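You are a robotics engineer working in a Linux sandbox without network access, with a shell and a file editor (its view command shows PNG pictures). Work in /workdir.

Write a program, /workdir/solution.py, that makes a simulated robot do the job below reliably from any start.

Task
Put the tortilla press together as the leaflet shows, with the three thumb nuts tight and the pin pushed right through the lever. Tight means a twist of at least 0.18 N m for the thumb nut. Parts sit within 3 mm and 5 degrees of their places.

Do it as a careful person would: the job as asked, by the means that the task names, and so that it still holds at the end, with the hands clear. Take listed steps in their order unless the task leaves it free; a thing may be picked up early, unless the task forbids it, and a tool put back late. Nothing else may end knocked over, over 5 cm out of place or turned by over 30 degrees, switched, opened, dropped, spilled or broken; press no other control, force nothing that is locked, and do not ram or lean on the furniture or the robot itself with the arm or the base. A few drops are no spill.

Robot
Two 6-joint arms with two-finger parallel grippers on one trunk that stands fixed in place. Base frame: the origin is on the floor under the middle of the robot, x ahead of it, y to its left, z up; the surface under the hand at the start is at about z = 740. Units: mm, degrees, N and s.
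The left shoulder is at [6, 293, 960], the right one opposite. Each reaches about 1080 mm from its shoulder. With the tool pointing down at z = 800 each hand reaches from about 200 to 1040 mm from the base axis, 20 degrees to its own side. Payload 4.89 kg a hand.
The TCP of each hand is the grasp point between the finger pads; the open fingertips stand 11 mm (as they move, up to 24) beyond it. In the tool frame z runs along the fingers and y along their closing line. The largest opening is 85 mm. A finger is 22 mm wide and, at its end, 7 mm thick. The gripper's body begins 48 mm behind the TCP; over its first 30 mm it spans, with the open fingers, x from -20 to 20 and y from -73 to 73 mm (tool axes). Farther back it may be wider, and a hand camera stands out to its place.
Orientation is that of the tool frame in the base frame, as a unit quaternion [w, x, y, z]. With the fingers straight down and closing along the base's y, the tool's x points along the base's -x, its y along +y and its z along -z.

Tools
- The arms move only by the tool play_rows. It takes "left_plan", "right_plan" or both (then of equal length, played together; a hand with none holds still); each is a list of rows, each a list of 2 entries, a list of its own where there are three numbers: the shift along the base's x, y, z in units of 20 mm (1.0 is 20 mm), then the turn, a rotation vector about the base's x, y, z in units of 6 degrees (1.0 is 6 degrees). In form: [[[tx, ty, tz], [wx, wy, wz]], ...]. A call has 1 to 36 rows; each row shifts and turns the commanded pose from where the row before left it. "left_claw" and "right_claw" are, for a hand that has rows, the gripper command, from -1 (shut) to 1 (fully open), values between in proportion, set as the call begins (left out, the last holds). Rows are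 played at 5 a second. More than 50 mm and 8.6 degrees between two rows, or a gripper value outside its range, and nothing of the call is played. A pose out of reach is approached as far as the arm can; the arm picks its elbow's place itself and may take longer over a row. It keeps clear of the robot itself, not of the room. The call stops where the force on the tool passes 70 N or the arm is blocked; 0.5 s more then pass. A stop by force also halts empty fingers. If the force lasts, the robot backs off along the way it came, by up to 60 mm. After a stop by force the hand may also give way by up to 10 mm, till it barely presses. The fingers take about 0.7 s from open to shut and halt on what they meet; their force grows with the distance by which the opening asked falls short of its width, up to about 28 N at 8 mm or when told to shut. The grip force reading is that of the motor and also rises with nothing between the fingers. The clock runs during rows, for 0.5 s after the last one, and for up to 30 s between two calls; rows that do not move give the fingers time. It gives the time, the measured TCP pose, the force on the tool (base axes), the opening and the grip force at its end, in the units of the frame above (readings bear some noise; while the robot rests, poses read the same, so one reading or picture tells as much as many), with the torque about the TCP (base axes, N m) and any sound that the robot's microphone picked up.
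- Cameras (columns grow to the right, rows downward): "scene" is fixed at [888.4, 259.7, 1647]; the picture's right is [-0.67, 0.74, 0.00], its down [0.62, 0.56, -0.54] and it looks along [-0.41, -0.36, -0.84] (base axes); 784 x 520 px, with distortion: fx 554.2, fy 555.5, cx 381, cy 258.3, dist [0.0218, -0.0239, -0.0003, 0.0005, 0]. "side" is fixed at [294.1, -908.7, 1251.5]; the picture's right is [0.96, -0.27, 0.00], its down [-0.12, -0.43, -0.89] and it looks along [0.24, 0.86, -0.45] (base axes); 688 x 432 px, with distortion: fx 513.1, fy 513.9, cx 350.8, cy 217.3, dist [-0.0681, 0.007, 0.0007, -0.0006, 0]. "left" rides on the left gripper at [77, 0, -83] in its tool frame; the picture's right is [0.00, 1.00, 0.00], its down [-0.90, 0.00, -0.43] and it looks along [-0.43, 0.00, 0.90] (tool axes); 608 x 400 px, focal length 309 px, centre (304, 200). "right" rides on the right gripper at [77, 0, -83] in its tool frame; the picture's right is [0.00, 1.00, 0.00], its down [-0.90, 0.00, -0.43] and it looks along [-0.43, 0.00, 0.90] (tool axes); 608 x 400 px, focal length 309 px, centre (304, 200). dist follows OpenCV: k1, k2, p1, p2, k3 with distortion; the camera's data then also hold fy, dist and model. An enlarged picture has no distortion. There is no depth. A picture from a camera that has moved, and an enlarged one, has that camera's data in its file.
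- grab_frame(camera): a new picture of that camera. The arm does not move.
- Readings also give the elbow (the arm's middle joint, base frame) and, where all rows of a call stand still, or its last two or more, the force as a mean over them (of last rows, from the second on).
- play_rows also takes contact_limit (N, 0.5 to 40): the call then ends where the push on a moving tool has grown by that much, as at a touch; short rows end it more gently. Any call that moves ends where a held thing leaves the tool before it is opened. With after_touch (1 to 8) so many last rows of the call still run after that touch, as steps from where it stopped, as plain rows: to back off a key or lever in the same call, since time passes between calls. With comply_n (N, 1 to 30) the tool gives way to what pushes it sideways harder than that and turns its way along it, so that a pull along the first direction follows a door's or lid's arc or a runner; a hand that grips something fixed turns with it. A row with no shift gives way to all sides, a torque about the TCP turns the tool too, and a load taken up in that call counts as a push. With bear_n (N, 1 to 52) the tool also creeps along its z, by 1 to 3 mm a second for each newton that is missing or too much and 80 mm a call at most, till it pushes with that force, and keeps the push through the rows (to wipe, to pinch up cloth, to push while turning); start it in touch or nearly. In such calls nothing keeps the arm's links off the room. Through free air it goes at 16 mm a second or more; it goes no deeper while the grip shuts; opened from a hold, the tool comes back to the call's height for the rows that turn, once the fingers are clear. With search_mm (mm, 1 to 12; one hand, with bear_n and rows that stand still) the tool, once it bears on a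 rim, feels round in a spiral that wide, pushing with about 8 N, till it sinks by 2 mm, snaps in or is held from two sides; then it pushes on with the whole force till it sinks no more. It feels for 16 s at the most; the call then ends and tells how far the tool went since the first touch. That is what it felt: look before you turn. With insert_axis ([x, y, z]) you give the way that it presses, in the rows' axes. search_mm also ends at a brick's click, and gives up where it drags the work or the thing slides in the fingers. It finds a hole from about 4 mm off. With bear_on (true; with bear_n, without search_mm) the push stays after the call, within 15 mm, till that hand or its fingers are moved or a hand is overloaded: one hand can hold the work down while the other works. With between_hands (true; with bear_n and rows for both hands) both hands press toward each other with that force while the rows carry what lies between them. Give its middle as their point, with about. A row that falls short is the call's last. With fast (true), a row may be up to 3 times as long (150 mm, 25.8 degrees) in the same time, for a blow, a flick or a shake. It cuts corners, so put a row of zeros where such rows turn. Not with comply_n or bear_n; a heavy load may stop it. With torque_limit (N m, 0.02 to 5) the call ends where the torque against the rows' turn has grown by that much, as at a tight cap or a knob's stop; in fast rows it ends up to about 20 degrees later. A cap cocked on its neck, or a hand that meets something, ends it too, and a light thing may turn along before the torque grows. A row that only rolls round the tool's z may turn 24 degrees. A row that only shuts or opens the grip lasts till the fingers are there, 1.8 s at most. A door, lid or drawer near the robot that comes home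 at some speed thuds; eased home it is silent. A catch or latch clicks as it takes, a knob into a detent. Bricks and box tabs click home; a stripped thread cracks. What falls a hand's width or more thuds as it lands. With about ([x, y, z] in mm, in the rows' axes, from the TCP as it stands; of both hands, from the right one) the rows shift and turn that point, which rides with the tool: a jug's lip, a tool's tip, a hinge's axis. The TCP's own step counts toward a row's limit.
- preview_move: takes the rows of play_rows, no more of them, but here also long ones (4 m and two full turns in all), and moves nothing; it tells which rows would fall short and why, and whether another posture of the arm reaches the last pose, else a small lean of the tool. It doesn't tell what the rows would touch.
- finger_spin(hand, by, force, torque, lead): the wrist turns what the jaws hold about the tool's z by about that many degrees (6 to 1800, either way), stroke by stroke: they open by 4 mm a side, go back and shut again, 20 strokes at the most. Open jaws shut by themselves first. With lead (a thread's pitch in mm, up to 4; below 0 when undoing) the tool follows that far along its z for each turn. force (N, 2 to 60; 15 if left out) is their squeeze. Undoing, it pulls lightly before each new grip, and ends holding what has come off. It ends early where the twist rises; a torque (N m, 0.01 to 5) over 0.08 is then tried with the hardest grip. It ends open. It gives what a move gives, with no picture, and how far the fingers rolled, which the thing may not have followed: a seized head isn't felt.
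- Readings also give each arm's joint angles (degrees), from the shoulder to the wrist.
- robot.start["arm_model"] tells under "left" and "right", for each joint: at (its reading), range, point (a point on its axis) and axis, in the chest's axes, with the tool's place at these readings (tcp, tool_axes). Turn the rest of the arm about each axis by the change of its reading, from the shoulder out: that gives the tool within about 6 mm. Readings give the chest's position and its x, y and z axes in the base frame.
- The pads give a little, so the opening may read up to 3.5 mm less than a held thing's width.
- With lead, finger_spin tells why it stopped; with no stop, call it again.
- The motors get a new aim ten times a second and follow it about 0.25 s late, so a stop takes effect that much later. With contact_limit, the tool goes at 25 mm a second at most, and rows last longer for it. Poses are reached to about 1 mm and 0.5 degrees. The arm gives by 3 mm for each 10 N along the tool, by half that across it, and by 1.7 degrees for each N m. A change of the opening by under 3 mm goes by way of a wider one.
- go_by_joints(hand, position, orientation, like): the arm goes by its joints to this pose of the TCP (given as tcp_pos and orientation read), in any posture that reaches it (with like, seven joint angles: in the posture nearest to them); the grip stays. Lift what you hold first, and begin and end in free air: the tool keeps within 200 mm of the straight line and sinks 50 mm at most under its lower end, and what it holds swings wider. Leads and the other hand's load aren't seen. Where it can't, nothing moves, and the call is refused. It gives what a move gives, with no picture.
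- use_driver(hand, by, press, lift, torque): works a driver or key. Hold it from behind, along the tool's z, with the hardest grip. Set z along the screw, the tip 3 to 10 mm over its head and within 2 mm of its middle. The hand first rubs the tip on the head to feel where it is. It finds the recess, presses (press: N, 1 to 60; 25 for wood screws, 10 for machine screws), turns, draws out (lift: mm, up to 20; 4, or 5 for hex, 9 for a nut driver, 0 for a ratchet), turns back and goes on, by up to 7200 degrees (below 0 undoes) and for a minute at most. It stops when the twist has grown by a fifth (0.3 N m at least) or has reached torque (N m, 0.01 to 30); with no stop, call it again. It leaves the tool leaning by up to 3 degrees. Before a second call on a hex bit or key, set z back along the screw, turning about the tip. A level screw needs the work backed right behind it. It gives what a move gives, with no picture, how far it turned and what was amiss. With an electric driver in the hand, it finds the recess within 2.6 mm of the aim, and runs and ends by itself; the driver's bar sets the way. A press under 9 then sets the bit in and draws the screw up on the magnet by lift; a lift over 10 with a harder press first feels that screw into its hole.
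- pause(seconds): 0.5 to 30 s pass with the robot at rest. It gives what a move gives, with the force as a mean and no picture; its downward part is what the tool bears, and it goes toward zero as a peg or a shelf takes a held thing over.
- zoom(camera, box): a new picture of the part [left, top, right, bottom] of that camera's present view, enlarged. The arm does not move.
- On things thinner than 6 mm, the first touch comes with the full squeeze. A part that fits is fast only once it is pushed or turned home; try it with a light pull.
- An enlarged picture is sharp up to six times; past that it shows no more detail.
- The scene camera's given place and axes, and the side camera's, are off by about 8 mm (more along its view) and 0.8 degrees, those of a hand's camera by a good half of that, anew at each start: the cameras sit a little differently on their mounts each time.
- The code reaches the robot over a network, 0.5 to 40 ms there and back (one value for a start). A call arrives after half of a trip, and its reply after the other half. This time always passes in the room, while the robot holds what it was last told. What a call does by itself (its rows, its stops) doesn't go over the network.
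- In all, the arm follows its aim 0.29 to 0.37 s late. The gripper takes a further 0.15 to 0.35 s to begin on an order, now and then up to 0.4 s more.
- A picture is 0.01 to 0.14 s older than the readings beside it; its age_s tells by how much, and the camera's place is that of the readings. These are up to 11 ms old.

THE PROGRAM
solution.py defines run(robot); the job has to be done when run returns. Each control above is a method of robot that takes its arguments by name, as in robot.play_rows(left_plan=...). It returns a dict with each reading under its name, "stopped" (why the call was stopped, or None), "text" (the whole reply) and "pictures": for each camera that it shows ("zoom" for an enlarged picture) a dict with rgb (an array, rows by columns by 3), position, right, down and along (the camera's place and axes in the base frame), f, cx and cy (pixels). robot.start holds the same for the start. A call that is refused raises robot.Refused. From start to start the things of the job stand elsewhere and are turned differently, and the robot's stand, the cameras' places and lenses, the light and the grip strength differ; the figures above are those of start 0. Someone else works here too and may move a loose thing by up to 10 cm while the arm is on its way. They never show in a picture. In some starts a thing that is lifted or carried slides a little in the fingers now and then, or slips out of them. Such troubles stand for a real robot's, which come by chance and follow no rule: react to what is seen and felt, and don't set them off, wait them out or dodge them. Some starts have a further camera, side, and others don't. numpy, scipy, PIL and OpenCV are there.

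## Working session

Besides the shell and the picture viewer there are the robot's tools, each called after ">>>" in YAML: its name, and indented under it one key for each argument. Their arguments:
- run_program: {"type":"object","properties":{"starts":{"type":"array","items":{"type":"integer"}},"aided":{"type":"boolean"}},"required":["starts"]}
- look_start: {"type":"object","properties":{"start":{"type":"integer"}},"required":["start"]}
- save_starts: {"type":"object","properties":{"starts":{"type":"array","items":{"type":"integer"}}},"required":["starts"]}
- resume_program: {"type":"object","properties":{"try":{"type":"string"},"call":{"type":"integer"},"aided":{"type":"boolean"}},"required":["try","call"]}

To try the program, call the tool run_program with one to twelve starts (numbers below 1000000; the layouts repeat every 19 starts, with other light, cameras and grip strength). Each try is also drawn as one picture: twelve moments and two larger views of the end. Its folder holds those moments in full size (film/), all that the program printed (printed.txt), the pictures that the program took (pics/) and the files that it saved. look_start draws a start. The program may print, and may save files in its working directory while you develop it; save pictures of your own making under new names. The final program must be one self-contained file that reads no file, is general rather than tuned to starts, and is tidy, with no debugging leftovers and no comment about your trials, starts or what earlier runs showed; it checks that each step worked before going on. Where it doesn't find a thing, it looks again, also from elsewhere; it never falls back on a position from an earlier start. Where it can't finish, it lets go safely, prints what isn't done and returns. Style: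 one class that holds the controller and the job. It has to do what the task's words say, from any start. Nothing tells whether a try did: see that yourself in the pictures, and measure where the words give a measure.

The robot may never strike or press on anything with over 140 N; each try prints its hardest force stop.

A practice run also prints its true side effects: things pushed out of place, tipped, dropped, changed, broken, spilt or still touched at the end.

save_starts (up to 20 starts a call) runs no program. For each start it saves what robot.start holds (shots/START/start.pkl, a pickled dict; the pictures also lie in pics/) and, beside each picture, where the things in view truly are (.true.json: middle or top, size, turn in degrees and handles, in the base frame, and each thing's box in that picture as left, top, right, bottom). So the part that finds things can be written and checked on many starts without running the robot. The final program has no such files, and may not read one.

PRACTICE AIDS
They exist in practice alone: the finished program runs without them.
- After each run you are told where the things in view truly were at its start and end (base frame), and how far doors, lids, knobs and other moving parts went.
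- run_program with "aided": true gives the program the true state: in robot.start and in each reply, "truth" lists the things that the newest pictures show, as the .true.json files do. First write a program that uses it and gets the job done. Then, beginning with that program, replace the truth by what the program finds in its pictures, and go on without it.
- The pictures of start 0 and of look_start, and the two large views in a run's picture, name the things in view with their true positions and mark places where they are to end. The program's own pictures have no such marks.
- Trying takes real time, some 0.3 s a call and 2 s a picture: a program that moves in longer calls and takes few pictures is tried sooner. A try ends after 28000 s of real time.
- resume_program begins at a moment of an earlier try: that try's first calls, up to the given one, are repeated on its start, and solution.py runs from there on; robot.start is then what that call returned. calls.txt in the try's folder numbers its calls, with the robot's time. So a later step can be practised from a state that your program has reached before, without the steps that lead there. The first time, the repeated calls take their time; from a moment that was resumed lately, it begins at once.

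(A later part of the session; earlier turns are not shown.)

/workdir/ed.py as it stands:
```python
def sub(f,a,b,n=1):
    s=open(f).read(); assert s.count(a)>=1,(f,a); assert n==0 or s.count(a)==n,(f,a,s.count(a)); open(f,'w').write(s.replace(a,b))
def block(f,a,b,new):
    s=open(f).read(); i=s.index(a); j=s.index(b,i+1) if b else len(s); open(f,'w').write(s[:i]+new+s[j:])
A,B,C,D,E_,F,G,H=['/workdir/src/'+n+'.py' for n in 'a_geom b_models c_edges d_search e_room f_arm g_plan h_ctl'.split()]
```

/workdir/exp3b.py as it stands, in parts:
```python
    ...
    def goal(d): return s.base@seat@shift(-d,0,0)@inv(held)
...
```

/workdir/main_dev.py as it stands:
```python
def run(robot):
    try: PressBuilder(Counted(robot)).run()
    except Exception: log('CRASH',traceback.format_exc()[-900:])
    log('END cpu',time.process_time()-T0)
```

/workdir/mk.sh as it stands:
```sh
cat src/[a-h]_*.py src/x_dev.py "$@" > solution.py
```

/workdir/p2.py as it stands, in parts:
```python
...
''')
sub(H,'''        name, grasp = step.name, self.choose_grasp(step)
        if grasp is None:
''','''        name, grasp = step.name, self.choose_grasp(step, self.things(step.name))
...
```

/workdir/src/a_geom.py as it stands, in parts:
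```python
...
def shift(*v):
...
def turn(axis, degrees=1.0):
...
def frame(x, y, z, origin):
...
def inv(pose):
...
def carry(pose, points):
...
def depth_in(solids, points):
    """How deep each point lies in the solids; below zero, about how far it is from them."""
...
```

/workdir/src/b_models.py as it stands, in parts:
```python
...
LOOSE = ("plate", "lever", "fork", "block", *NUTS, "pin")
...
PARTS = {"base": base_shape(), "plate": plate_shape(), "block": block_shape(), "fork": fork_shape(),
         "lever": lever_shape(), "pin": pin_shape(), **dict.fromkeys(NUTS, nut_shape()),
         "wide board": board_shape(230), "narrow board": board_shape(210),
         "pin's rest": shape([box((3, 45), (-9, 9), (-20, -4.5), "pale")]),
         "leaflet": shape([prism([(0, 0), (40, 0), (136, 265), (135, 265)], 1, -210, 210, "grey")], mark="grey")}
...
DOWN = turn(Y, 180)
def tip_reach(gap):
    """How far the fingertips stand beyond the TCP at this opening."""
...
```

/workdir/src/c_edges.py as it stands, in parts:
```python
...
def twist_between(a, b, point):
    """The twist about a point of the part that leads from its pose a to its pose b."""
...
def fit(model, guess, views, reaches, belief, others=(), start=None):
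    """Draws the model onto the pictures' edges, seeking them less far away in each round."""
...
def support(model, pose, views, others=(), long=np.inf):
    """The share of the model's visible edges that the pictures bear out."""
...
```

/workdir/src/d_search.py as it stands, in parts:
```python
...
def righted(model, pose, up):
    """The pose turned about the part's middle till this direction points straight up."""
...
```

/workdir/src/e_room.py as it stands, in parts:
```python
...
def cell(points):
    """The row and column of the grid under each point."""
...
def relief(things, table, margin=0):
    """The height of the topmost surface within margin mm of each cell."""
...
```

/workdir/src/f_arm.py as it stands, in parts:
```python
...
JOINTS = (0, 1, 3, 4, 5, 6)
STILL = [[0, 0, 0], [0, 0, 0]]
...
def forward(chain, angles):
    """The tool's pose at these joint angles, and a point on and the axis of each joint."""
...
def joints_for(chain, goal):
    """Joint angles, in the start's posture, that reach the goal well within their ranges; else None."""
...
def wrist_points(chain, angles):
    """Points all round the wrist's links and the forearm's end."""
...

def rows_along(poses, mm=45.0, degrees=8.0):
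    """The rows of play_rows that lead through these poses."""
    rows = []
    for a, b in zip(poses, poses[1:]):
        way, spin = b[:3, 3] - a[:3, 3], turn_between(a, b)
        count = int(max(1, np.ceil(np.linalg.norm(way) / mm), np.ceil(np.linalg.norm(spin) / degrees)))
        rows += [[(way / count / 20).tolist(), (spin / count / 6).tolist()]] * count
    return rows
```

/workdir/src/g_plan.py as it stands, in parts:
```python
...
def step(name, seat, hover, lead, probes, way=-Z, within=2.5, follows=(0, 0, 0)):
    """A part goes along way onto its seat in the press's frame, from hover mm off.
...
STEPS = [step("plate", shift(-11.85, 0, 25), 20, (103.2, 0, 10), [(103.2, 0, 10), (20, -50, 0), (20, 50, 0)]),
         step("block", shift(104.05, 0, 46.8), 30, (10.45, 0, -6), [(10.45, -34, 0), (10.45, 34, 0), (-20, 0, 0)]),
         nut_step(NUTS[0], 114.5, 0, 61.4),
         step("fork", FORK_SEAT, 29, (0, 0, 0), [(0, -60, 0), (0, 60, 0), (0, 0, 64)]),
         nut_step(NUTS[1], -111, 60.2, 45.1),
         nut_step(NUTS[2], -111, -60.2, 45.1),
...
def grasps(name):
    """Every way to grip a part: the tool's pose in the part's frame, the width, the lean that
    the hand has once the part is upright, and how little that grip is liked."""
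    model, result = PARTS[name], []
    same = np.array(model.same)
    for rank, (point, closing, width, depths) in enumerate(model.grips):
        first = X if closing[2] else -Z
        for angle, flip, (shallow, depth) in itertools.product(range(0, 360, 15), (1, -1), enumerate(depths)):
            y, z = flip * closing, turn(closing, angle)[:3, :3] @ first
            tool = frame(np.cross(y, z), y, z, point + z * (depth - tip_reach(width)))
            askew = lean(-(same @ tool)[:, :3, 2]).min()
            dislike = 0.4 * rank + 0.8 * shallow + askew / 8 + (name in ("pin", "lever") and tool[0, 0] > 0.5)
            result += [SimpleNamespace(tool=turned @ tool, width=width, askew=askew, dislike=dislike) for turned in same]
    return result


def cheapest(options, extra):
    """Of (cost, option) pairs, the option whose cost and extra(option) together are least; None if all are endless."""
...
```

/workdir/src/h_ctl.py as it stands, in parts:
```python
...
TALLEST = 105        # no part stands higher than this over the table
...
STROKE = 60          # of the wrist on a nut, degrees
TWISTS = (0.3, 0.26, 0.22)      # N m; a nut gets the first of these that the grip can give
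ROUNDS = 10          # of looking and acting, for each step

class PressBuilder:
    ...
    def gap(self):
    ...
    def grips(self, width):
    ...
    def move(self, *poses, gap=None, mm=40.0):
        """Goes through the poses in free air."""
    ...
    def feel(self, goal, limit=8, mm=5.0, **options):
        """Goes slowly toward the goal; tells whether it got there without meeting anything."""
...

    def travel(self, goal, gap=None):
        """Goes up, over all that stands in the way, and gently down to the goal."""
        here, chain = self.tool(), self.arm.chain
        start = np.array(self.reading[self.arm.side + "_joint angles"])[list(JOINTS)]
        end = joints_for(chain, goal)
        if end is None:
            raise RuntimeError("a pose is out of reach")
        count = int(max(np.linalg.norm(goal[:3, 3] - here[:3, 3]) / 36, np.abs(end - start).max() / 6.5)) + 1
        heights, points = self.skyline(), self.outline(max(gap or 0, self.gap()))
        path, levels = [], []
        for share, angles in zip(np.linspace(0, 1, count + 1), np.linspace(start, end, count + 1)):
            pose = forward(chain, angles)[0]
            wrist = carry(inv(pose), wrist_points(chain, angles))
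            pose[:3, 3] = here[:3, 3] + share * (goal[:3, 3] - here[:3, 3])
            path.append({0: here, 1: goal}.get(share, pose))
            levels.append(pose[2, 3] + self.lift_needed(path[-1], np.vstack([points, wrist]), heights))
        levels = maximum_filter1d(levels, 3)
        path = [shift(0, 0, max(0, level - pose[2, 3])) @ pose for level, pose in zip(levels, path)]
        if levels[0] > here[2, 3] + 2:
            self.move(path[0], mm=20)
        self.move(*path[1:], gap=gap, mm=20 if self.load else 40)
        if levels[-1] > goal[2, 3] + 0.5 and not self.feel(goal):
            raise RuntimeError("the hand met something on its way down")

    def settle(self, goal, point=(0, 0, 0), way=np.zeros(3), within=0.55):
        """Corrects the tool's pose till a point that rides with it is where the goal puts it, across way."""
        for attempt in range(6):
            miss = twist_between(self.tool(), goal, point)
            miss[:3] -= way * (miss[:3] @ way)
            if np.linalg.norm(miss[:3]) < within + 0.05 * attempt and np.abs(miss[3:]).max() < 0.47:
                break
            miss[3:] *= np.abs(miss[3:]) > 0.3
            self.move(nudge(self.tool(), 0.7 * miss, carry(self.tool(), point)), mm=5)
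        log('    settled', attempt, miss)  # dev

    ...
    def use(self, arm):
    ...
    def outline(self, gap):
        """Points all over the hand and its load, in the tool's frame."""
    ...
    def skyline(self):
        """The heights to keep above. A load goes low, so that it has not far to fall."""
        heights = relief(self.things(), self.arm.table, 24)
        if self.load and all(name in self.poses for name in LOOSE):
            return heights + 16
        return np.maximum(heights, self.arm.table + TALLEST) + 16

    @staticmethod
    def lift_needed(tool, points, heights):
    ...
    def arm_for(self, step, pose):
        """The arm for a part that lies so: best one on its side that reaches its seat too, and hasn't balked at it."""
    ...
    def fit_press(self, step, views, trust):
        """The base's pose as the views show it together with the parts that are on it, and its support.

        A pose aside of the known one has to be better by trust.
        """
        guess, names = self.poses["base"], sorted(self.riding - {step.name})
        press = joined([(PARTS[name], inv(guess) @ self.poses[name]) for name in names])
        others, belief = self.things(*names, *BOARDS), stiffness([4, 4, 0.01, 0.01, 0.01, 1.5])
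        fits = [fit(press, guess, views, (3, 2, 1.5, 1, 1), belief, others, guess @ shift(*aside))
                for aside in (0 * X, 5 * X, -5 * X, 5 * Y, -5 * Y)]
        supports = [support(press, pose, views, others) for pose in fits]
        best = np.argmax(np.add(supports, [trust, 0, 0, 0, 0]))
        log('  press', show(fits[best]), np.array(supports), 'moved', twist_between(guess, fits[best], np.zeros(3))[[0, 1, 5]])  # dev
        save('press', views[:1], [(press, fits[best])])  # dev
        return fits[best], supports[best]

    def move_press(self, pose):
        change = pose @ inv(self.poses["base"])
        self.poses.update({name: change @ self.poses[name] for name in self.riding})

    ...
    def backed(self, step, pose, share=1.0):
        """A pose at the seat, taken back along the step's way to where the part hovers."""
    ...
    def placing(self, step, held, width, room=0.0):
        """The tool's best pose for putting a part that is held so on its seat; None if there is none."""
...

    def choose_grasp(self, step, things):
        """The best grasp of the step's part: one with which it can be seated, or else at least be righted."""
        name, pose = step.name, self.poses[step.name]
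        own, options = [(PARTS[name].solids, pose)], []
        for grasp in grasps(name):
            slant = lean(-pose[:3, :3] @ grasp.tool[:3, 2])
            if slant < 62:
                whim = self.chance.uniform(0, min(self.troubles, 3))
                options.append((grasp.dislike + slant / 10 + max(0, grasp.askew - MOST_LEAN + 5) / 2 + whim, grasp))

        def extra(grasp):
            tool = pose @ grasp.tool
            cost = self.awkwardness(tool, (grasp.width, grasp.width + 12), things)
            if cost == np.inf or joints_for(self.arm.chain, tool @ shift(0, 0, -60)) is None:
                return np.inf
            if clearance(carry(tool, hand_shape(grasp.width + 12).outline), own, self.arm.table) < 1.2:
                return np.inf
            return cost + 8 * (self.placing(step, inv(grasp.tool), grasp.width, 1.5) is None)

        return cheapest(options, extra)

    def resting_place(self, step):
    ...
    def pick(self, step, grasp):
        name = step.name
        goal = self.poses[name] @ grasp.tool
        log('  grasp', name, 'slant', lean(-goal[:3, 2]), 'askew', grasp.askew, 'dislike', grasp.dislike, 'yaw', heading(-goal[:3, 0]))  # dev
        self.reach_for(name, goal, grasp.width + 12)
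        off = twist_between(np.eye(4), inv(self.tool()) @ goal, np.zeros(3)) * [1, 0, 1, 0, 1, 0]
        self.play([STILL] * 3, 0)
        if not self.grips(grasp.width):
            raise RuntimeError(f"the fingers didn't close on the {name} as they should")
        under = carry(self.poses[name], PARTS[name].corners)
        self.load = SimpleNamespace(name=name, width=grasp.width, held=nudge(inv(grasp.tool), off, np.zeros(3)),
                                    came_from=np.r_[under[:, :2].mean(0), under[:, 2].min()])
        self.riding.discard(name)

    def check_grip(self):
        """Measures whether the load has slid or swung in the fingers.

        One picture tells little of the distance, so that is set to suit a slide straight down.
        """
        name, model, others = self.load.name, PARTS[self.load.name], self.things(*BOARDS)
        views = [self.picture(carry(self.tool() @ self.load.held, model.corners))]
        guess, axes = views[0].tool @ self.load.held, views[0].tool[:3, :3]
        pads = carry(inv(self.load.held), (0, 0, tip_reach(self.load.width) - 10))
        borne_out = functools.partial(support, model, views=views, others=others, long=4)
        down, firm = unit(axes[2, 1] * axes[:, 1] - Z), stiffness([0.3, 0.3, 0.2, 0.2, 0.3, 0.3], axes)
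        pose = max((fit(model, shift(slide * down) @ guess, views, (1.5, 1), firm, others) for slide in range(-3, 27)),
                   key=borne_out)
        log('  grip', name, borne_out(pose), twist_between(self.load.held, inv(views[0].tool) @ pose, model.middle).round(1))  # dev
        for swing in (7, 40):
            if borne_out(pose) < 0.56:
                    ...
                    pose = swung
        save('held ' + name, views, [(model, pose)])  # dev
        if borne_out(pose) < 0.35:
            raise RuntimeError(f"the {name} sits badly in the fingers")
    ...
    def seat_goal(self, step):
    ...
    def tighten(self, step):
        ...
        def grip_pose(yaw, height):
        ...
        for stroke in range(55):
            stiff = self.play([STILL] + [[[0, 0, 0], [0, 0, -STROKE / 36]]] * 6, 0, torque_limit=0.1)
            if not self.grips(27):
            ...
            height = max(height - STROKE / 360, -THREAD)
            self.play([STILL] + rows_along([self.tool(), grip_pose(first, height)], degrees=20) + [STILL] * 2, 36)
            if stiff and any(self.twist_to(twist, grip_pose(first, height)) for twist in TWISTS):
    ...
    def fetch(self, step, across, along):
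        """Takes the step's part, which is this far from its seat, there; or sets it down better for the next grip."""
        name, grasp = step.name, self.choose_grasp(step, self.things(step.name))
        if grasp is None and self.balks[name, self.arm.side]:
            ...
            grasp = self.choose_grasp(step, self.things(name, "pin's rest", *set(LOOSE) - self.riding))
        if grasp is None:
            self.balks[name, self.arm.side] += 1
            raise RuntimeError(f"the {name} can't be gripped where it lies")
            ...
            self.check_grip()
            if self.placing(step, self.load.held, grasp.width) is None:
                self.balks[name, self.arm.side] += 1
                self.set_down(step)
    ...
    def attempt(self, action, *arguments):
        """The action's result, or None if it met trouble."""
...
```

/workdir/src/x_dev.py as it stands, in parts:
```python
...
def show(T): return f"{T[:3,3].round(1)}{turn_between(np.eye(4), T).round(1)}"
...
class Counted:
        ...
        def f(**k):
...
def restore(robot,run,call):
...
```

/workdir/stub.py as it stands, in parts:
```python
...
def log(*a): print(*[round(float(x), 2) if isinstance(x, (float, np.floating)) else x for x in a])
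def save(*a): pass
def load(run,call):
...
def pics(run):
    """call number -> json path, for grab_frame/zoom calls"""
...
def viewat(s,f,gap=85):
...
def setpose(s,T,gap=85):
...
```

View /workdir/view/a.png

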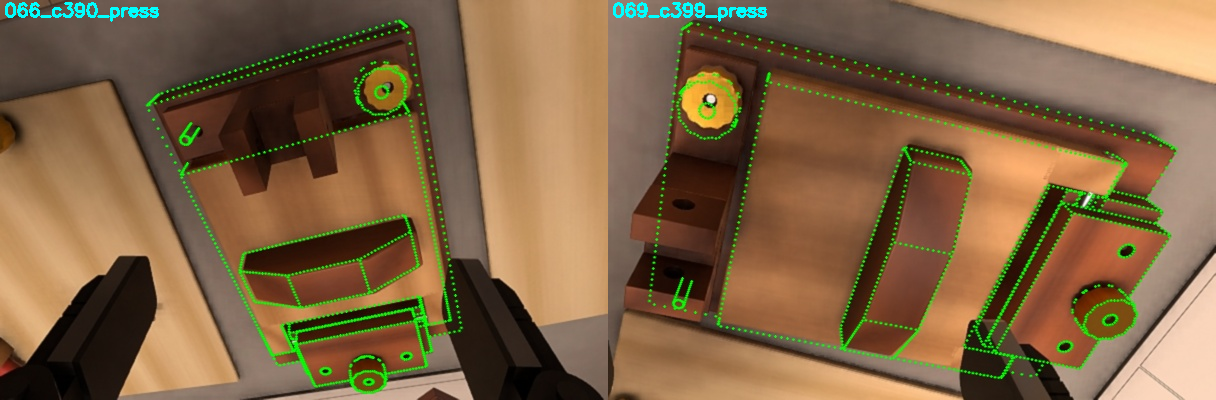

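```bash
cd /workdir; cat > p3.py <<'EOF'
from ed import *
# --- press fit
block(H,'        fits = [fit(press, guess, views, (3, 2, 1.5, 1, 1), belief, others, guess @ shift(*aside))','    def move_press','''        best, most = guess, -np.inf
        for x, y, yaw in itertools.product((0, -4, 4), (0, -4, 4), (0, -1.5, 1.5)):
            pose = fit(press, guess, views, (3, 2, 1.5, 1, 1), belief, others, guess @ shift(x, y, 0) @ turn(Z, yaw))
            value = support(press, pose, views, others) - trust * any((x, y, yaw))
            if value > most:
                best, most, at = pose, value, (x, y, yaw)
            if most > 0.7 - trust:
                break
        log('  press', show(best), [round(float(most), 2)], 'moved', twist_between(guess, best, np.zeros(3))[[0, 1, 5]], at, (x, y, yaw))  # dev
        save('press', views[:1], [(press, best)])  # dev
        return best, most

''')
# --- strokes
sub(H,'''[[[0, 0, 0], [0, 0, -STROKE / 36]]] * 6''','''[[[0, 0, 0], [0, 0, -STROKE / 48]]] * 8''')
sub(H,'''rows_along([self.tool(), grip_pose(first, height)], degrees=20) + [STILL] * 2, 36)''','''rows_along([self.tool(), grip_pose(first, height)]) + [STILL], 36)''')
sub(H,'ROUNDS = 10 ','ROUNDS = 14 ')
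sub(H,'if borne_out(pose) < 0.35:','if borne_out(pose) < 0.42:')
# --- travel
block(H,'    def travel(','    def settle(','''    def route(self, goal, gap):
        """The poses of a way to the goal that passes over all that stands there.

        A load goes low and round what is tall, and stays over the table, so that it has not far to fall.
        """
        here, chain = self.tool(), self.arm.chain
        start = np.array(self.reading[self.arm.side + "_joint angles"])[list(JOINTS)]
        end = joints_for(chain, goal)
        if end is None:
            raise RuntimeError("a pose is out of reach")
        length = np.linalg.norm(goal[:3, 3] - here[:3, 3])
        count = int(max(length / (16 if self.load else 36), np.abs(end - start).max() / 6.5)) + 1
        hand, heights, shares = self.outline(gap), self.skyline(), np.linspace(0, 1, count + 1)
        path, outlines = [], []
        for share, angles in zip(shares, np.linspace(start, end, count + 1)):
            pose = forward(chain, angles)[0]
            outlines.append(np.vstack([hand, carry(inv(pose), wrist_points(chain, angles))]))
            pose[:3, 3] = here[:3, 3] + share * (goal[:3, 3] - here[:3, 3])
            path.append({0: here, 1: goal}.get(share, pose))

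        def bowed(bow):
            poses = [shift(4 * share * (1 - share) * np.array(bow), 0) @ pose for share, pose in zip(shares, path)]
            levels = [pose[2, 3] + self.lift_needed(pose, points, heights) for pose, points in zip(poses, outlines)]
            lifts = maximum_filter1d(levels, 3) - [pose[2, 3] for pose in poses]
            kept = [0, -1] if self.load and length > 60 else slice(None)
            lifts[kept] = np.maximum(lifts[kept], 0)
            return [shift(0, 0, lift) @ pose for lift, pose in zip(lifts, poses)]

        def exposure(poses):
            places = np.array([carry(pose @ self.load.held, PARTS[self.load.name].middle) for pose in poses])
            fall = places[:, 2] - self.arm.table + 300 * ~inland[cell(places)]
            return np.linalg.norm(np.diff(places[:, :2], axis=0), axis=1) @ fall[1:]

        if not self.load or length <= 60:
            return bowed((0, 0))
        inland = cv2.erode(self.on_table.astype(np.uint8), np.ones((29, 29), np.uint8)) > 0
        ways = [bowed(bow) for bow in itertools.product(np.linspace(-0.45, 0.45, 7) * length, repeat=2)]
        return cheapest([(exposure(poses), poses) for poses in ways],
                        lambda poses: np.inf if any(joints_for(chain, p) is None for p in poses[2:-1:3]) else 0) or ways[24]

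    def travel(self, goal, gap=None):
        """Goes up, over all that stands in the way, and gently down to the goal."""
        path = self.route(goal, max(gap or 0, self.gap()))
        if path[0][2, 3] > self.tool()[2, 3] + 2:
            self.move(path[0], mm=20)
        self.move(*path[1:], gap=gap, mm=25 if self.load else 40)
        if path[-1][2, 3] > goal[2, 3] + 0.5 and not self.feel(goal):
            raise RuntimeError("the hand met something on its way down")

''')
sub(H,'''        """The heights to keep above. A load goes low, so that it has not far to fall."""
        heights = relief(self.things(), self.arm.table, 24)
        if self.load and all(name in self.poses for name in LOOSE):
            return heights + 16
        return np.maximum(heights, self.arm.table + TALLEST) + 16
''','''        """The heights to keep above. Only a load goes low, and only where all parts have been seen."""
        if self.load and all(name in self.poses for name in LOOSE):
            return relief(self.things(), self.arm.table, 18) + 13
        return np.maximum(relief(self.things(), self.arm.table, 24), self.arm.table + TALLEST) + 16
''')
# --- makeshift grasps
sub(G,'''            result += [SimpleNamespace(tool=turned @ tool, width=width, askew=askew, dislike=dislike) for turned in same]
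    return result
''','''            result += [SimpleNamespace(tool=turned @ tool, width=width, askew=askew, dislike=dislike, exact=True)
                       for turned in same]
    return result


def makeshift_grasps(name, pose):
    """Grips from above on whatever two opposite spots a part that lies askew offers; they only serve to lift it clear."""
    model, result = PARTS[name], []
    low, high = model.corners.min(0), model.corners.max(0)
    bulk = np.random.default_rng(0).uniform(low, high, (20000, 3))
    bulk = np.vstack([bulk[depth_in(model.solids, bulk) > 0], model.points])
    for yaw, slant, aside in itertools.product(range(0, 360, 10), (0, -20, 20), (0, -0.15, 0.15)):
        tool = shift(bulk.mean(0)) @ inv(frame(*pose[:3, :3].T, np.zeros(3))) @ turn(Z, yaw) @ turn(Y, slant) @ DOWN
        points = carry(inv(tool), bulk) - aside * model.size * X
        points = points[np.abs(points[:, 0]) < 10]
        if len(points) < 20 or not 8 < np.ptp(points[:, 1]) < 70:
            continue
        left, right = (points[side * points[:, 1] > (side * points[:, 1]).max() - 1.2] for side in (-1, 1))
        width, span = round(np.ptp(points[:, 1])), right.mean(0) - left.mean(0)
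        skew = np.degrees(np.arctan2(np.hypot(span[0], span[2]), span[1]))
        for depth in (7, 4, 2.5):
            tip = max(left[:, 2].min(), right[:, 2].min()) + depth
            if skew < 27 and tip - min(left[:, 2].max(), right[:, 2].max()) < 33:
                centre = aside * model.size, (left[:, 1].min() + right[:, 1].max()) / 2, tip - tip_reach(width)
                result.append(SimpleNamespace(tool=tool @ shift(*centre), width=width, askew=0, exact=False,
                                              dislike=skew / 8 + 10 * abs(aside) + 6 / depth))
    return result
''')
sub(H,'''    def choose_grasp(self, step, things):
        """The best grasp of the step's part: one with which it can be seated, or else at least be righted."""''','''    def best_grasp(self, step, candidates, things):
        """The best of these grasps of the step's part: one with which it can be seated, or else at least be righted."""''')
sub(H,'for grasp in grasps(name):','for grasp in candidates:')
sub(H,'''            return cost + 8 * (self.placing(step, inv(grasp.tool), grasp.width, 1.5) is None)

        return cheapest(options, extra)
''','''            return cost + 8 * (grasp.exact and self.placing(step, inv(grasp.tool), grasp.width, 1.5) is None)

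        return cheapest(options, extra)

    def choose_grasp(self, step):
        """A grasp that has room. Failing that, the fingers feel for one among the loose things, which may have moved."""
        name, things = step.name, self.things(step.name)
        grasp = self.best_grasp(step, grasps(name), things)
        grasp = grasp or self.best_grasp(step, makeshift_grasps(name, self.poses[name]), things)
        if grasp is None and self.balks[name, self.arm.side]:
            grasp = self.best_grasp(step, grasps(name), self.things(name, "pin's rest", *set(LOOSE) - self.riding))
        return grasp
''')
block(H,'        name, grasp = step.name, self.choose_grasp(step, self.things(step.name))','        if grasp is None:\n            self.balks','''        name, grasp = step.name, self.choose_grasp(step)
''')
sub(H,'''            if self.placing(step, self.load.held, grasp.width) is None:
''','''            if not grasp.exact or self.placing(step, self.load.held, grasp.width) is None:
''')
sub(H,"'dislike', grasp.dislike,","'dislike', grasp.dislike, grasp.exact,")
EOF
python3 p3.py && sh mk.sh main_dev.py && cat > t32.py <<'EOF'
exec(open('ds.py').read())
s=load('029_start74',134); t=time.time(); M=makeshift_grasps('block',s.poses['block']); print(len(M),time.time()-t)
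for arm in s.arms:
    s.arm=arm; g=s.choose_grasp(STEPS[1]); print(g and (show(s.poses['block']@g.tool),g.width,g.dislike,g.exact),time.time()-t)
s=load('029_start74',81)
for n in LOOSE:
    t=time.time(); M=makeshift_grasps(n,s.poses[n]); print(n,len(M),sorted({g.width for g in M}),round(time.time()-t,1))
P=pickle.load(open('presses.pkl','rb'))
for v,run,k in P[:12]:
    d=glob.glob(f'runs/{run}*')[0]; st=max(c for c in (int(f.split('_')[-1][:-4]) for f in glob.glob(d+'/state_*')) if c<k)
    s=load(run,st); step=(STEPS+STEPS[-2:])[s.index]; Q=pics(run); fs=[Q[c] for c in Q if c<=k][-2:]
    s.arm=max(s.arms,key=lambda a:(setattr(s,'arm',a),support(PARTS['base'],s.poses['base'],[viewat(s,f) for f in fs]))[1])
    t=time.time(); print(run,k,v,end=' '); s.fit_press(step,[viewat(s,f) for f in fs],0.02); print('   t %.1f'%(time.time()-t))
EOF
python3 t32.py | sed 's/  */ /g'
```

```text
288 0.3729367256164551
('[583.1 1.8 805.3][-127.3 127.3 0. ]', 55, np.float64(3.5716419959548102), False) 2.6169283390045166
('[583.1 1.8 803.9][115.7 137.9 0. ]', 60, np.float64(3.7514942864610323), False) 3.2258529663085938
plate 0 [] 0.2
lever 272 [9, 13, 16, 20, 21, 23, 30, 34, 35, 44, 45, 46, 50, 53, 54, 56, 57, 58, 59, 62, 66, 69, 70] 0.3
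fork 174 [35, 36, 39, 40, 41, 42, 43, 46, 48, 50, 52, 55, 56, 57, 59, 63, 64, 66, 69] 0.2
block 270 [56, 58, 59, 60, 61, 62, 64, 65, 66, 67, 68, 69] 0.4
first nut 972 [27, 28] 0.3
second nut 972 [27] 0.3
third nut 972 [27, 28] 0.3
pin 510 [19, 20, 21, 23, 24, 25, 26, 27, 28, 29, 30, 32, 33, 34, 37, 38, 39, 40, 42, 43, 48, 51, 57, 58, 59, 61, 62, 63, 68, 69] 0.2
028_start65 234 0.5 press [616.3 -70.3 739.9][ -0. -0. 177.] [0.5] moved [-0.64 -0.46 0.02] (0, 0, 0) (4, 4, 1.5)
 t 6.4
029_start69 390 0.5 press [595. 74.4 739.9][ 0. -0. 0.9] [0.66] moved [ 0.66 3.51 -1.23] (0, 4, -1.5) (4, 4, 1.5)
 t 7.0
029_start74 103 0.5 press [490.7 -14.8 741.5][-0. -0. 0.6] [0.5] moved [ 0.28 0.59 -0.02] (0, 0, 0) (4, 4, 1.5)
 t 2.4
028_start59 398 0.52 press [492.5 17.6 740.2][ 0. -0. -1.] [0.52] moved [-0.5 0.71 0.18] (0, 0, 0) (4, 4, 1.5)
 t 8.1
029_start82 304 0.52 press [617.7 -18.8 741.7][ 0. -0. 170.5] [0.5] moved [-0.74 -3.3 -0.05] (0, 4, 0) (4, 4, 1.5)
 t 6.8
029_start74 111 0.57 press [490.5 -15. 741.5][ 0. -0. 0.6] [0.57] moved [-0.28 -0.16 -0. ] (0, 0, 0) (4, 4, 1.5)
 t 5.7
029_start84 227 0.57 press [615.7 -71.5 739.4][ 0. 0. 177.1] [0.57] moved [-0.68 0.01 0.06] (0, 0, 0) (4, 4, 1.5)
 t 6.4
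028_start56 544 0.58 press [488. 24.5 740.3][-0. -0. -3.6] [0.58] moved [-0.52 -0.75 0.04] (0, 0, 0) (4, 4, 1.5)
 t 7.9
028_start59 524 0.58 press [490.2 17.9 740.2][-0. 0. -1.7] [0.58] moved [-0.69 -0.34 -0.32] (0, 0, 0) (4, 4, 1.5)
 t 6.4
029_start69 399 0.58 press [594.8 74.9 739.9][-0. -0. 0.7] [0.61] moved [ 0.36 3.03 -1.46] (0, 4, -1.5) (4, 4, 1.5)
 t 5.2
028_start59 406 0.59 press [491.8 18. 740.2][ 0. 0. -1.] [0.59] moved [-0.51 0.4 -0.07] (0, 0, 0) (4, 4, 1.5)
 t 6.4
028_start65 118 0.59 press [616.7 -71.3 741.5][ 0. 0. 177.] [0.54] moved [0.14 0.65 0.3 ] (0, 0, 0) (4, 4, 1.5)
 t 4.7
```

```bash
cd /workdir; cat > p4.py <<'EOF'
from ed import *
sub(G,'dislike=skew / 8 + 10 * abs(aside) + 6 / depth))','dislike=width / 5 + skew / 10 + 10 * abs(aside) + 6 / depth))')
sub(H,'''        if not self.grips(grasp.width):
''','''        width = grasp.width if grasp.exact else max(round(self.gap()), 9)
        if not self.grips(width):
''')
sub(H,'name=name, width=grasp.width, held=','name=name, width=width, held=')
sub(H,'self.placing(step, self.load.held, grasp.width) is None','self.placing(step, self.load.held, self.load.width) is None')
EOF
python3 p4.py && sh mk.sh main_dev.py && cat > t33.py <<'EOF'
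exec(open('ds.py').read())
import matplotlib; matplotlib.use('Agg'); import matplotlib.pyplot as plt
EOF
cat > t33.py <<'EOF'
exec(open('ds.py').read())
ims=[]
for run in ('029_start79','029_start73','029_start84'):
    d=glob.glob(f'runs/{run}*')[0]; seen=set(); im=None
    for st in sorted(int(f.split('_')[-1][:-4]) for f in glob.glob(d+'/state_*')):
        s=load(run,st)
        if s.index in seen or s.index>7: continue
        seen.add(s.index); step=STEPS[s.index]; name=step.name; s.arm=s.arm_for(step,s.poses[name]); g=s.choose_grasp(step)
        if g is None or s.placing(step,inv(g.tool),g.width) is None: print(name,'no'); continue
        setpose(s,shift(0,0,20)@s.poses[name]@g.tool,g.width); s.load=SimpleNamespace(name=name,width=g.width,held=inv(g.tool))
        t=time.time(); path=s.route(s.backed(step,s.seat_goal(step),1.15),g.width); t=time.time()-t
        low=[carry(p@s.load.held,PARTS[name].corners)[:,2].min()-s.arm.table for p in path]
        print(run[-2:],name,'t %.1f'%t,np.round(low).astype(int).tolist())
        if s.index in (2,4,5,7):
            h=relief(s.things(),740); im=cv2.cvtColor(np.clip((h-740)*2+60*s.on_table,0,255).astype(np.uint8),cv2.COLOR_GRAY2BGR)
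            for p in path: r,c=cell(p[:3,3]); cv2.circle(im,(int(c),int(r)),1,(0,0,255),-1)
            ims.append(cv2.resize(im[:260,100:380],None,fx=1.2,fy=1.2))
while len(ims)%4: ims.append(ims[0]*0)
cv2.imwrite('view/a.png',np.vstack([np.hstack(ims[i:i+4]) for i in range(0,len(ims),4)]))
EOF
python3 t33.py
```

```text
79 plate t 0.2 [27, 21, 21, 31, 34, 38, 38, 38, 63, 63, 63, 63, 63, 63, 63, 63, 63]
79 block t 0.1 [27, 21, 21, 21, 38, 55, 55, 55, 60, 60, 79, 79, 79, 79, 79, 79]
79 first nut t 0.2 [30, 22, 22, 22, 22, 22, 22, 22, 22, 22, 22, 22, 22, 22, 22, 22, 22, 30, 54, 75, 80, 80, 80, 80, 80, 80]
79 fork t 0.1 [29, 22, 22, 45, 50, 50, 50, 50, 50, 56, 56, 79, 85, 85, 85, 84, 63, 63, 63, 63, 63]
79 second nut t 0.1 [30, 22, 19, 13, 13, 48, 56, 72, 72, 72, 59, 59, 60, 60, 63, 109, 109]
73 plate t 0.1 [29, 21, 21, 21, 38, 38, 63, 63, 63, 63, 63, 63, 63, 63, 63, 57]
73 block t 0.1 [28, 21, 21, 21, 21, 21, 21, 38, 55, 55, 60, 60, 79, 79, 79, 79]
73 first nut t 0.2 [33, 33, 39, 39, 40, 40, 40, 38, 38, 38, 37, 54, 56, 64, 67, 67, 80, 80, 80]
73 fork t 0.3 [22, 13, 13, 13, 22, 41, 45, 45, 45, 45, 45, 45, 51, 51, 51, 51, 51, 50, 45, 45, 42, 42, 55, 55, 55, 63, 63, 63, 63, 63, 63]
73 second nut t 0.1 [31, 22, 22, 22, 22, 22, 41, 54, 63, 79, 119, 119, 119, 119, 119, 119, 119]
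73 third nut t 0.1 [29, 22, 22, 35, 51, 53, 60, 62, 63, 74, 110, 110]
73 lever t 0.1 [29, 22, 22, 51, 51, 51, 51, 51, 50, 50, 44, 43, 42, 41, 51, 71, 79, 85, 119, 119, 119, 119, 119]
73 pin t 0.1 [38, 22, 22, 22, 22, 22, 22, 34, 49, 63, 63, 63, 63, 111, 111]
84 plate t 0.2 [27, 21, 28, 32, 33, 38, 38, 38, 38, 38, 38, 38, 38, 38, 54, 54, 60, 60, 60, 54, 54, 54, 54, 60, 60, 60, 79, 79, 79, 79, 79, 60]
84 block t 0.2 [27, 21, 21, 21, 21, 21, 21, 21, 21, 21, 21, 21, 26, 44, 50, 56, 56, 56, 56, 59, 59, 60, 78, 79, 79, 79, 79, 79, 79, 79, 79, 79, 79]
84 first nut t 0.1 [31, 22, 22, 30, 55, 58, 65, 68, 68, 72, 78, 81, 81, 81]
84 fork t 0.1 [38, 56, 62, 63, 63, 63, 63, 63, 63, 63, 63, 63, 63]
84 second nut t 0.2 [30, 22, 22, 22, 22, 22, 22, 22, 22, 22, 40, 41, 41, 53, 56, 56, 63, 79, 79]
84 third nut t 0.2 [30, 22, 22, 22, 22, 22, 22, 29, 47, 53, 67, 70, 70, 70, 114, 119, 119, 119, 119, 119, 119, 119, 119, 119, 119]
84 lever t 0.1 [22, 21, 23, 22, 21, 36, 37, 36, 36, 35, 32, 31, 22, 23, 40, 44, 48, 55, 57, 58, 75, 82, 88, 118, 119, 120]
84 pin t 0.2 [38, 22, 22, 22, 22, 22, 22, 27, 30, 48, 49, 54, 54, 74, 78, 82, 87, 105, 112, 113, 114, 115, 115, 115, 115, 115, 115, 115, 114, 114, 114, 114, 114, 114]
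```

View /workdir/view/a.png

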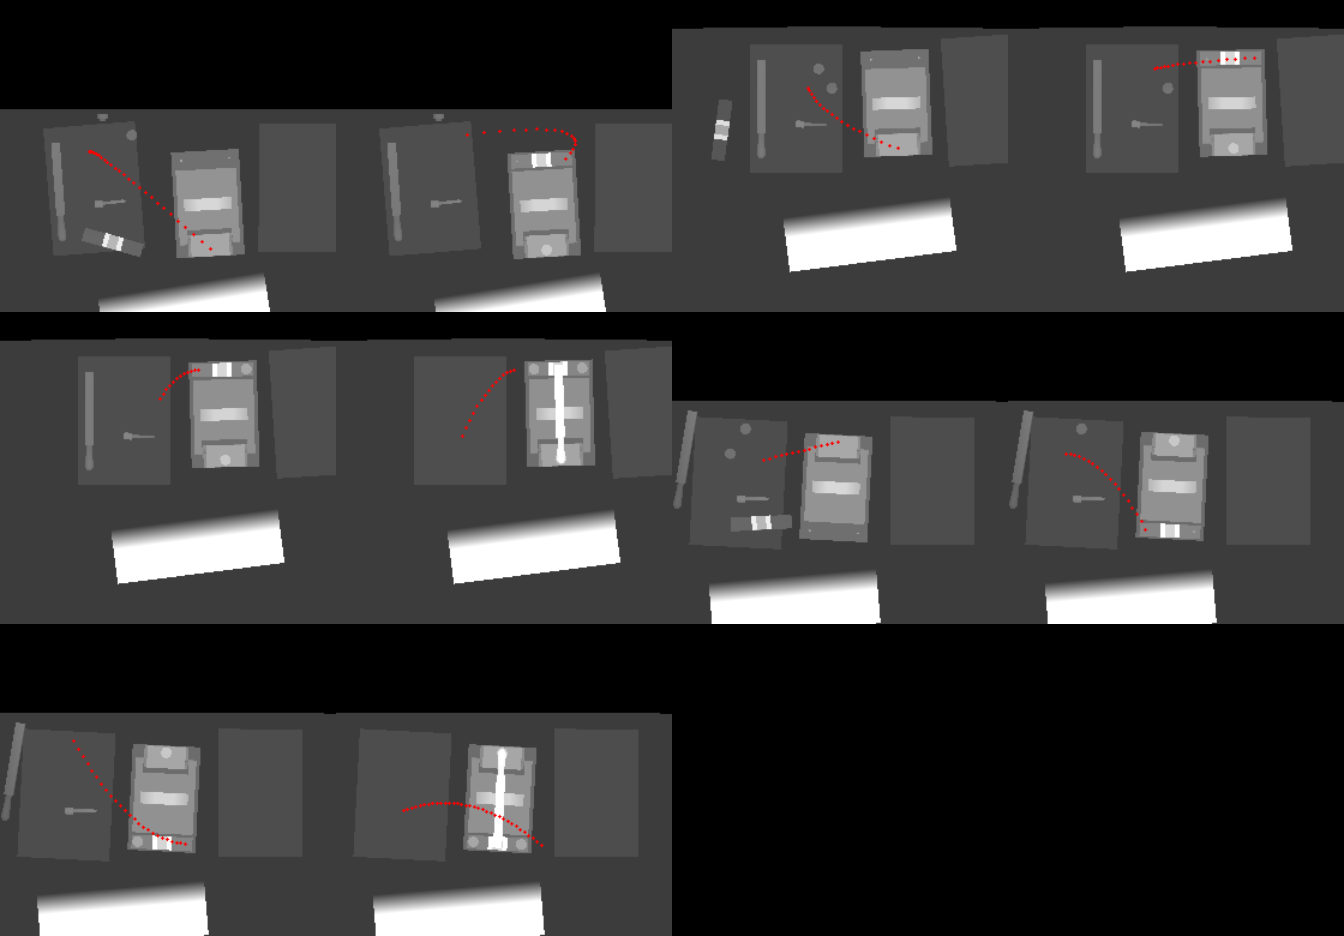

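```bash
cd /workdir; cat > p5.py <<'EOF'
from ed import *
sub(H,'''            return relief(self.things(), self.arm.table, 18) + 13
''','''            loose = relief(self.things(*self.riding), self.arm.table, 21)
            return np.maximum(relief(self.things(), self.arm.table, 12), loose) + 13
''')
sub(H,'''        ways = [bowed(bow) for bow in itertools.product(np.linspace(-0.45, 0.45, 7) * length, repeat=2)]
        return cheapest([(exposure(poses), poses) for poses in ways],
                        lambda poses: np.inf if any(joints_for(chain, p) is None for p in poses[2:-1:3]) else 0) or ways[24]
''','''        ways = map(bowed, itertools.product(np.linspace(-0.5, 0.5, 11) * length, repeat=2))
        for poses in sorted(ways, key=exposure)[:30]:
            if all(joints_for(chain, pose) is not None for pose in poses[2:-1:3]):
                return poses
        return bowed((0, 0))
''')
EOF
python3 p5.py && sh mk.sh main_dev.py && python3 t33.py | grep -E "nut|pin"
```

```text
79 first nut t 0.3 [30, 22, 22, 22, 22, 22, 47, 47, 47, 46, 22, 48, 54, 57, 57, 64, 67, 67, 67, 67, 77, 80, 80, 80, 80, 80]
79 second nut t 0.2 [30, 22, 22, 13, 13, 59, 69, 77, 77, 77, 72, 72, 70, 63, 63, 73, 73]
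73 first nut t 0.2 [39, 41, 42, 42, 42, 42, 42, 31, 54, 54, 56, 56, 67, 67, 67, 67, 80, 80, 80]
73 second nut t 0.3 [39, 39, 52, 57, 72, 76, 86, 86, 86, 86, 80, 55, 60, 60, 63, 63, 63]
73 third nut t 0.2 [29, 22, 22, 22, 22, 35, 47, 54, 60, 63, 74, 74]
73 pin t 0.2 [38, 22, 22, 22, 22, 22, 22, 32, 49, 63, 63, 63, 63, 63, 79]
84 first nut t 0.2 [31, 22, 22, 22, 22, 22, 22, 22, 19, 36, 68, 81, 81, 81]
84 second nut t 0.3 [30, 22, 22, 22, 22, 22, 22, 22, 22, 22, 35, 53, 53, 56, 56, 60, 63, 74, 74]
84 third nut t 0.3 [30, 22, 22, 22, 22, 22, 22, 22, 29, 53, 67, 74, 77, 78, 78, 78, 116, 119, 119, 119, 119, 119, 119, 119, 116]
84 pin t 0.4 [38, 22, 22, 22, 22, 22, 22, 22, 22, 22, 22, 22, 22, 22, 36, 48, 55, 56, 61, 65, 72, 111, 112, 113, 117, 118, 119, 119, 119, 119, 114, 114, 114, 114]
```

```bash
cd /workdir; cat > p6.py <<'EOF'
from ed import *
sub(F,'def rows_along(','''def curve(start, end, bows, count):
    """Evenly spaced points on a way that bows aside early and late, by these shares of its length."""
    share = np.linspace(0, 1, 60)[:, None]
    aside = 3 * share * (1 - share) * (bows[0] * (1 - share) + bows[1] * share)
    points = start + share * (end - start) + aside * np.cross(Z, end - start)
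    run = np.r_[0, np.cumsum(np.linalg.norm(np.diff(points, axis=0), axis=1) + 1e-9)]
    return np.column_stack([np.interp(np.linspace(0, run[-1], count), run, values) for values in points.T])


def rows_along(''')
block(H,'        length = np.linalg.norm(goal[:3, 3] - here[:3, 3])\n        count','        def exposure(','''        length = np.linalg.norm(goal[:3, 3] - here[:3, 3])
        count = int(max(length / (15 if self.load else 36), np.abs(end - start).max() / 6.5)) + 2
        hand, heights, low = self.outline(gap), self.skyline(), self.load and length > 60
        turned, outlines = [], []
        for angles in np.linspace(start, end, count):
            turned.append(forward(chain, angles)[0])
            outlines.append(np.vstack([hand, carry(inv(turned[-1]), wrist_points(chain, angles))]))

        def bowed(bows):
            poses = np.array([here, *turned[1:-1], goal])
            poses[:, :3, 3] = curve(here[:3, 3], goal[:3, 3], bows, count)
            levels = [pose[2, 3] + self.lift_needed(pose, points, heights) for pose, points in zip(poses, outlines)]
            least = poses[:, 2, 3].copy()
            if low:
                least[1:-1] = 0
            poses[:, 2, 3] = np.maximum(maximum_filter1d(levels, 3), least)
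            return poses

''')
block(H,'        if not self.load or length <= 60:','    def travel(','''        if low:
            inland = cv2.erode(self.on_table.astype(np.uint8), np.ones((29, 29), np.uint8)) > 0
            for poses in sorted(map(bowed, itertools.product(np.linspace(-0.75, 0.75, 11), repeat=2)), key=exposure)[:30]:
                if all(joints_for(chain, pose) is not None for pose in poses[2:-1:3]):
                    return poses
        return bowed((0, 0))

''')
EOF
python3 p6.py && sh mk.sh main_dev.py && python3 t33.py | grep -E "nut|pin|lever"
```

```text
79 first nut t 0.5 [30, 22, 22, 22, 22, 22, 22, 22, 22, 22, 22, 22, 22, 22, 22, 22, 30, 48, 54, 57, 58, 64, 67, 67, 77, 80, 80, 80]
79 second nut t 0.4 [30, 22, 22, 22, 19, 13, 13, 13, 13, 13, 48, 48, 73, 109, 115, 115, 115, 78]
73 first nut t 0.4 [38, 39, 40, 40, 40, 40, 37, 37, 37, 48, 54, 56, 64, 67, 67, 67, 67, 80, 80, 80]
73 second nut t 0.4 [31, 36, 38, 38, 52, 55, 55, 72, 81, 86, 86, 86, 86, 86, 80, 79, 74, 74]
73 third nut t 0.3 [29, 22, 22, 22, 29, 47, 47, 60, 62, 63, 74, 74]
73 lever t 0.4 [29, 22, 22, 22, 51, 51, 51, 51, 50, 50, 50, 49, 43, 42, 41, 39, 55, 72, 79, 85, 119, 119, 119, 119, 119]
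73 pin t 0.3 [38, 22, 22, 22, 22, 22, 22, 22, 22, 22, 33, 60, 63, 63, 63, 79]
84 first nut t 0.3 [31, 22, 22, 22, 36, 55, 58, 65, 68, 68, 72, 78, 81, 81, 81]
84 second nut t 0.2 [30, 22, 22, 22, 22, 22, 22, 22, 22, 41, 46, 46, 46, 47, 53, 56, 56, 63, 74, 74]
84 third nut t 0.3 [30, 22, 22, 22, 22, 22, 22, 22, 22, 22, 40, 40, 47, 53, 56, 67, 67, 67, 114, 119, 119, 119, 119, 119, 119, 119, 116]
84 lever t 0.3 [22, 22, 23, 24, 42, 40, 39, 38, 35, 34, 23, 32, 39, 39, 40, 51, 52, 53, 71, 72, 74, 78, 85, 88, 88, 118, 119, 120]
84 pin t 0.3 [38, 22, 22, 22, 22, 22, 22, 27, 30, 58, 61, 61, 62, 62, 62, 63, 69, 105, 112, 113, 115, 115, 117, 119, 119, 119, 119, 115, 114, 114, 114, 114, 114, 114]
```

View /workdir/view/a.png

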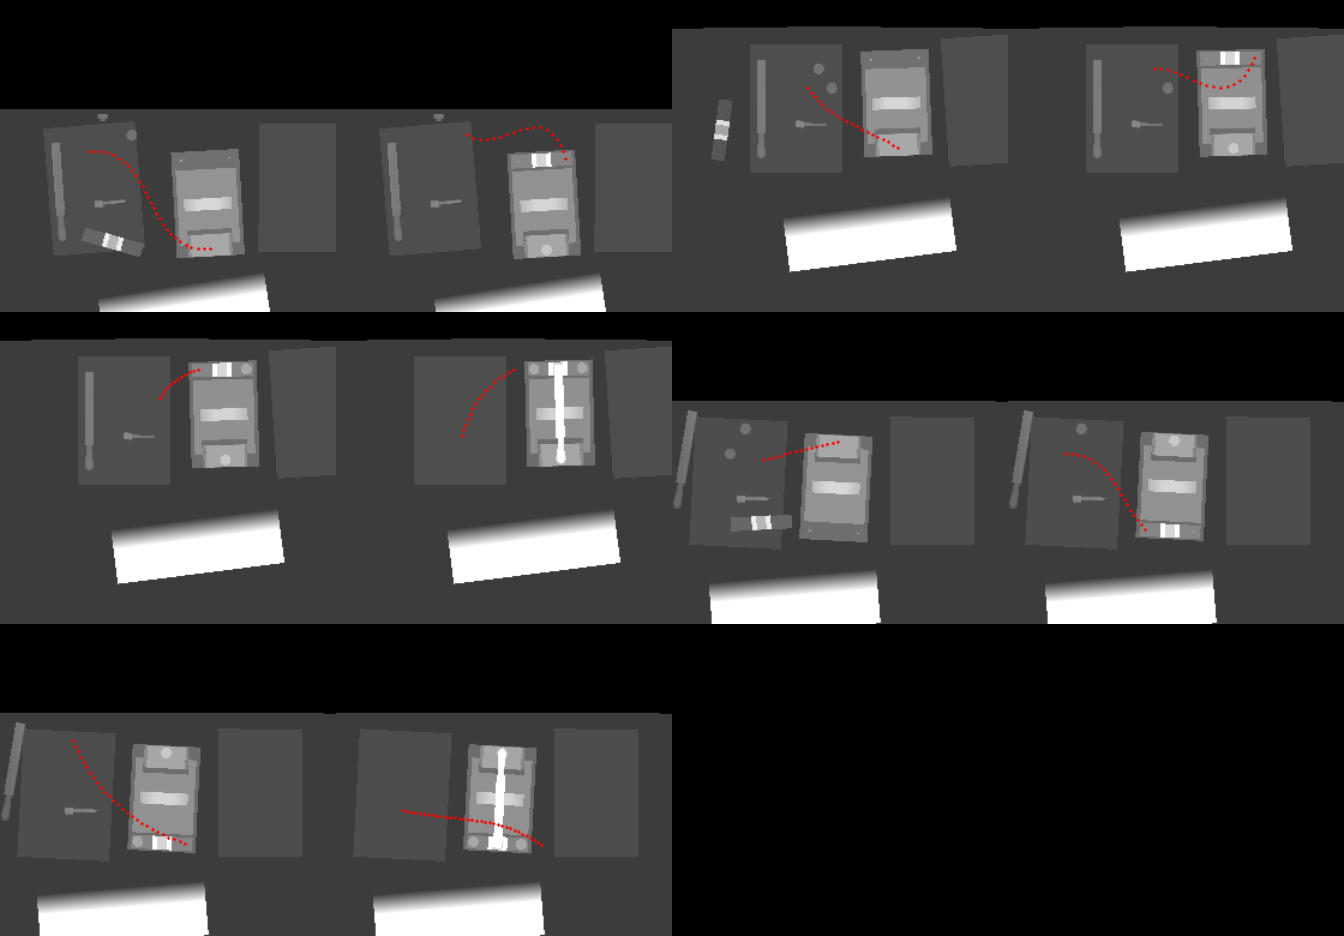

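```bash
cd /workdir; cat > p7.py <<'EOF'
from ed import *
sub(H,'np.diff(places[:, :2], axis=0)','np.diff(places, axis=0)')
sub(H,'loose) + 13','loose) + 15')
EOF
python3 p7.py; cat > main_res.py <<'EOF'
def run(robot):
    try:
        s=restore(robot,'029_start74',124)
        for i in range(5):
            r=s.attempt(s.work,STEPS[1])
            if r: break
            if r is None: s.attempt(s.empty_hand,STEPS[1])
    except Exception: log('CRASH',traceback.format_exc()[-900:])
EOF
sh mk.sh main_res.py; ls runs/029_start74*/state_124.pkl
```

```text
runs/029_start74/state_124.pkl
```

>>> resume_program:
  try: "029_start74"
  call: 124

```text
start 74: the program ran to its end; ended at 563 s after 109 calls; force stops 0; side effects: none; picture: runs/030_start74/film.png
truly, at the start (base frame, mm): tortilla press base middle [491.0, -15.0, 773.0], turned -90.0 degrees; pressing plate middle [431.0, 214.0, 774.0], turned -89.0 degrees; hinge block middle [593.0, 218.0, 754.0], turned -89.0 degrees; lever fork middle [630.0, -207.0, 788.0], turned -112.0 degrees; press lever middle [501.0, -362.0, 759.0], turned -89.0 degrees; lever pin middle [537.0, -237.0, 766.0], turned -179.0 degrees; thumb nut middle [462.0, -200.0, 756.0], turned 91.0 degrees; thumb nut middle [429.0, -311.0, 756.0], turned -164.0 degrees; thumb nut middle [348.0, -226.0, 756.0], turned -100.0 degrees; notched parts board middle [498.0, -274.0, 753.0], turned -89.0 degrees; plain parts board middle [478.0, 215.0, 744.0], turned -89.0 degrees; press leaflet middle [832.0, -68.0, 873.0], turned -79.0 degrees
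truly, at the end (base frame, mm): tortilla press base middle [498.0, -16.0, 773.0], turned -91.0 degrees; pressing plate middle [504.0, -17.0, 791.0], turned -92.0 degrees; hinge block middle [601.0, -18.0, 787.0], turned -91.0 degrees; lever fork middle [630.0, -207.0, 788.0], turned -112.0 degrees; press lever middle [501.0, -362.0, 759.0], turned -89.0 degrees; lever pin middle [537.0, -237.0, 766.0], turned -179.0 degrees; thumb nut middle [462.0, -200.0, 756.0], turned 91.0 degrees; thumb nut middle [429.0, -311.0, 756.0], turned -164.0 degrees; thumb nut middle [348.0, -226.0, 756.0], turned -100.0 degrees; press leaflet middle [832.0, -68.0, 873.0], turned -79.0 degrees; notched parts board middle [498.0, -274.0, 753.0], turned -89.0 degrees; plain parts board middle [478.0, 215.0, 744.0], turned -89.0 degrees
Trouble: the block doesn't come free
Trouble: the block slipped out of the fingers
```

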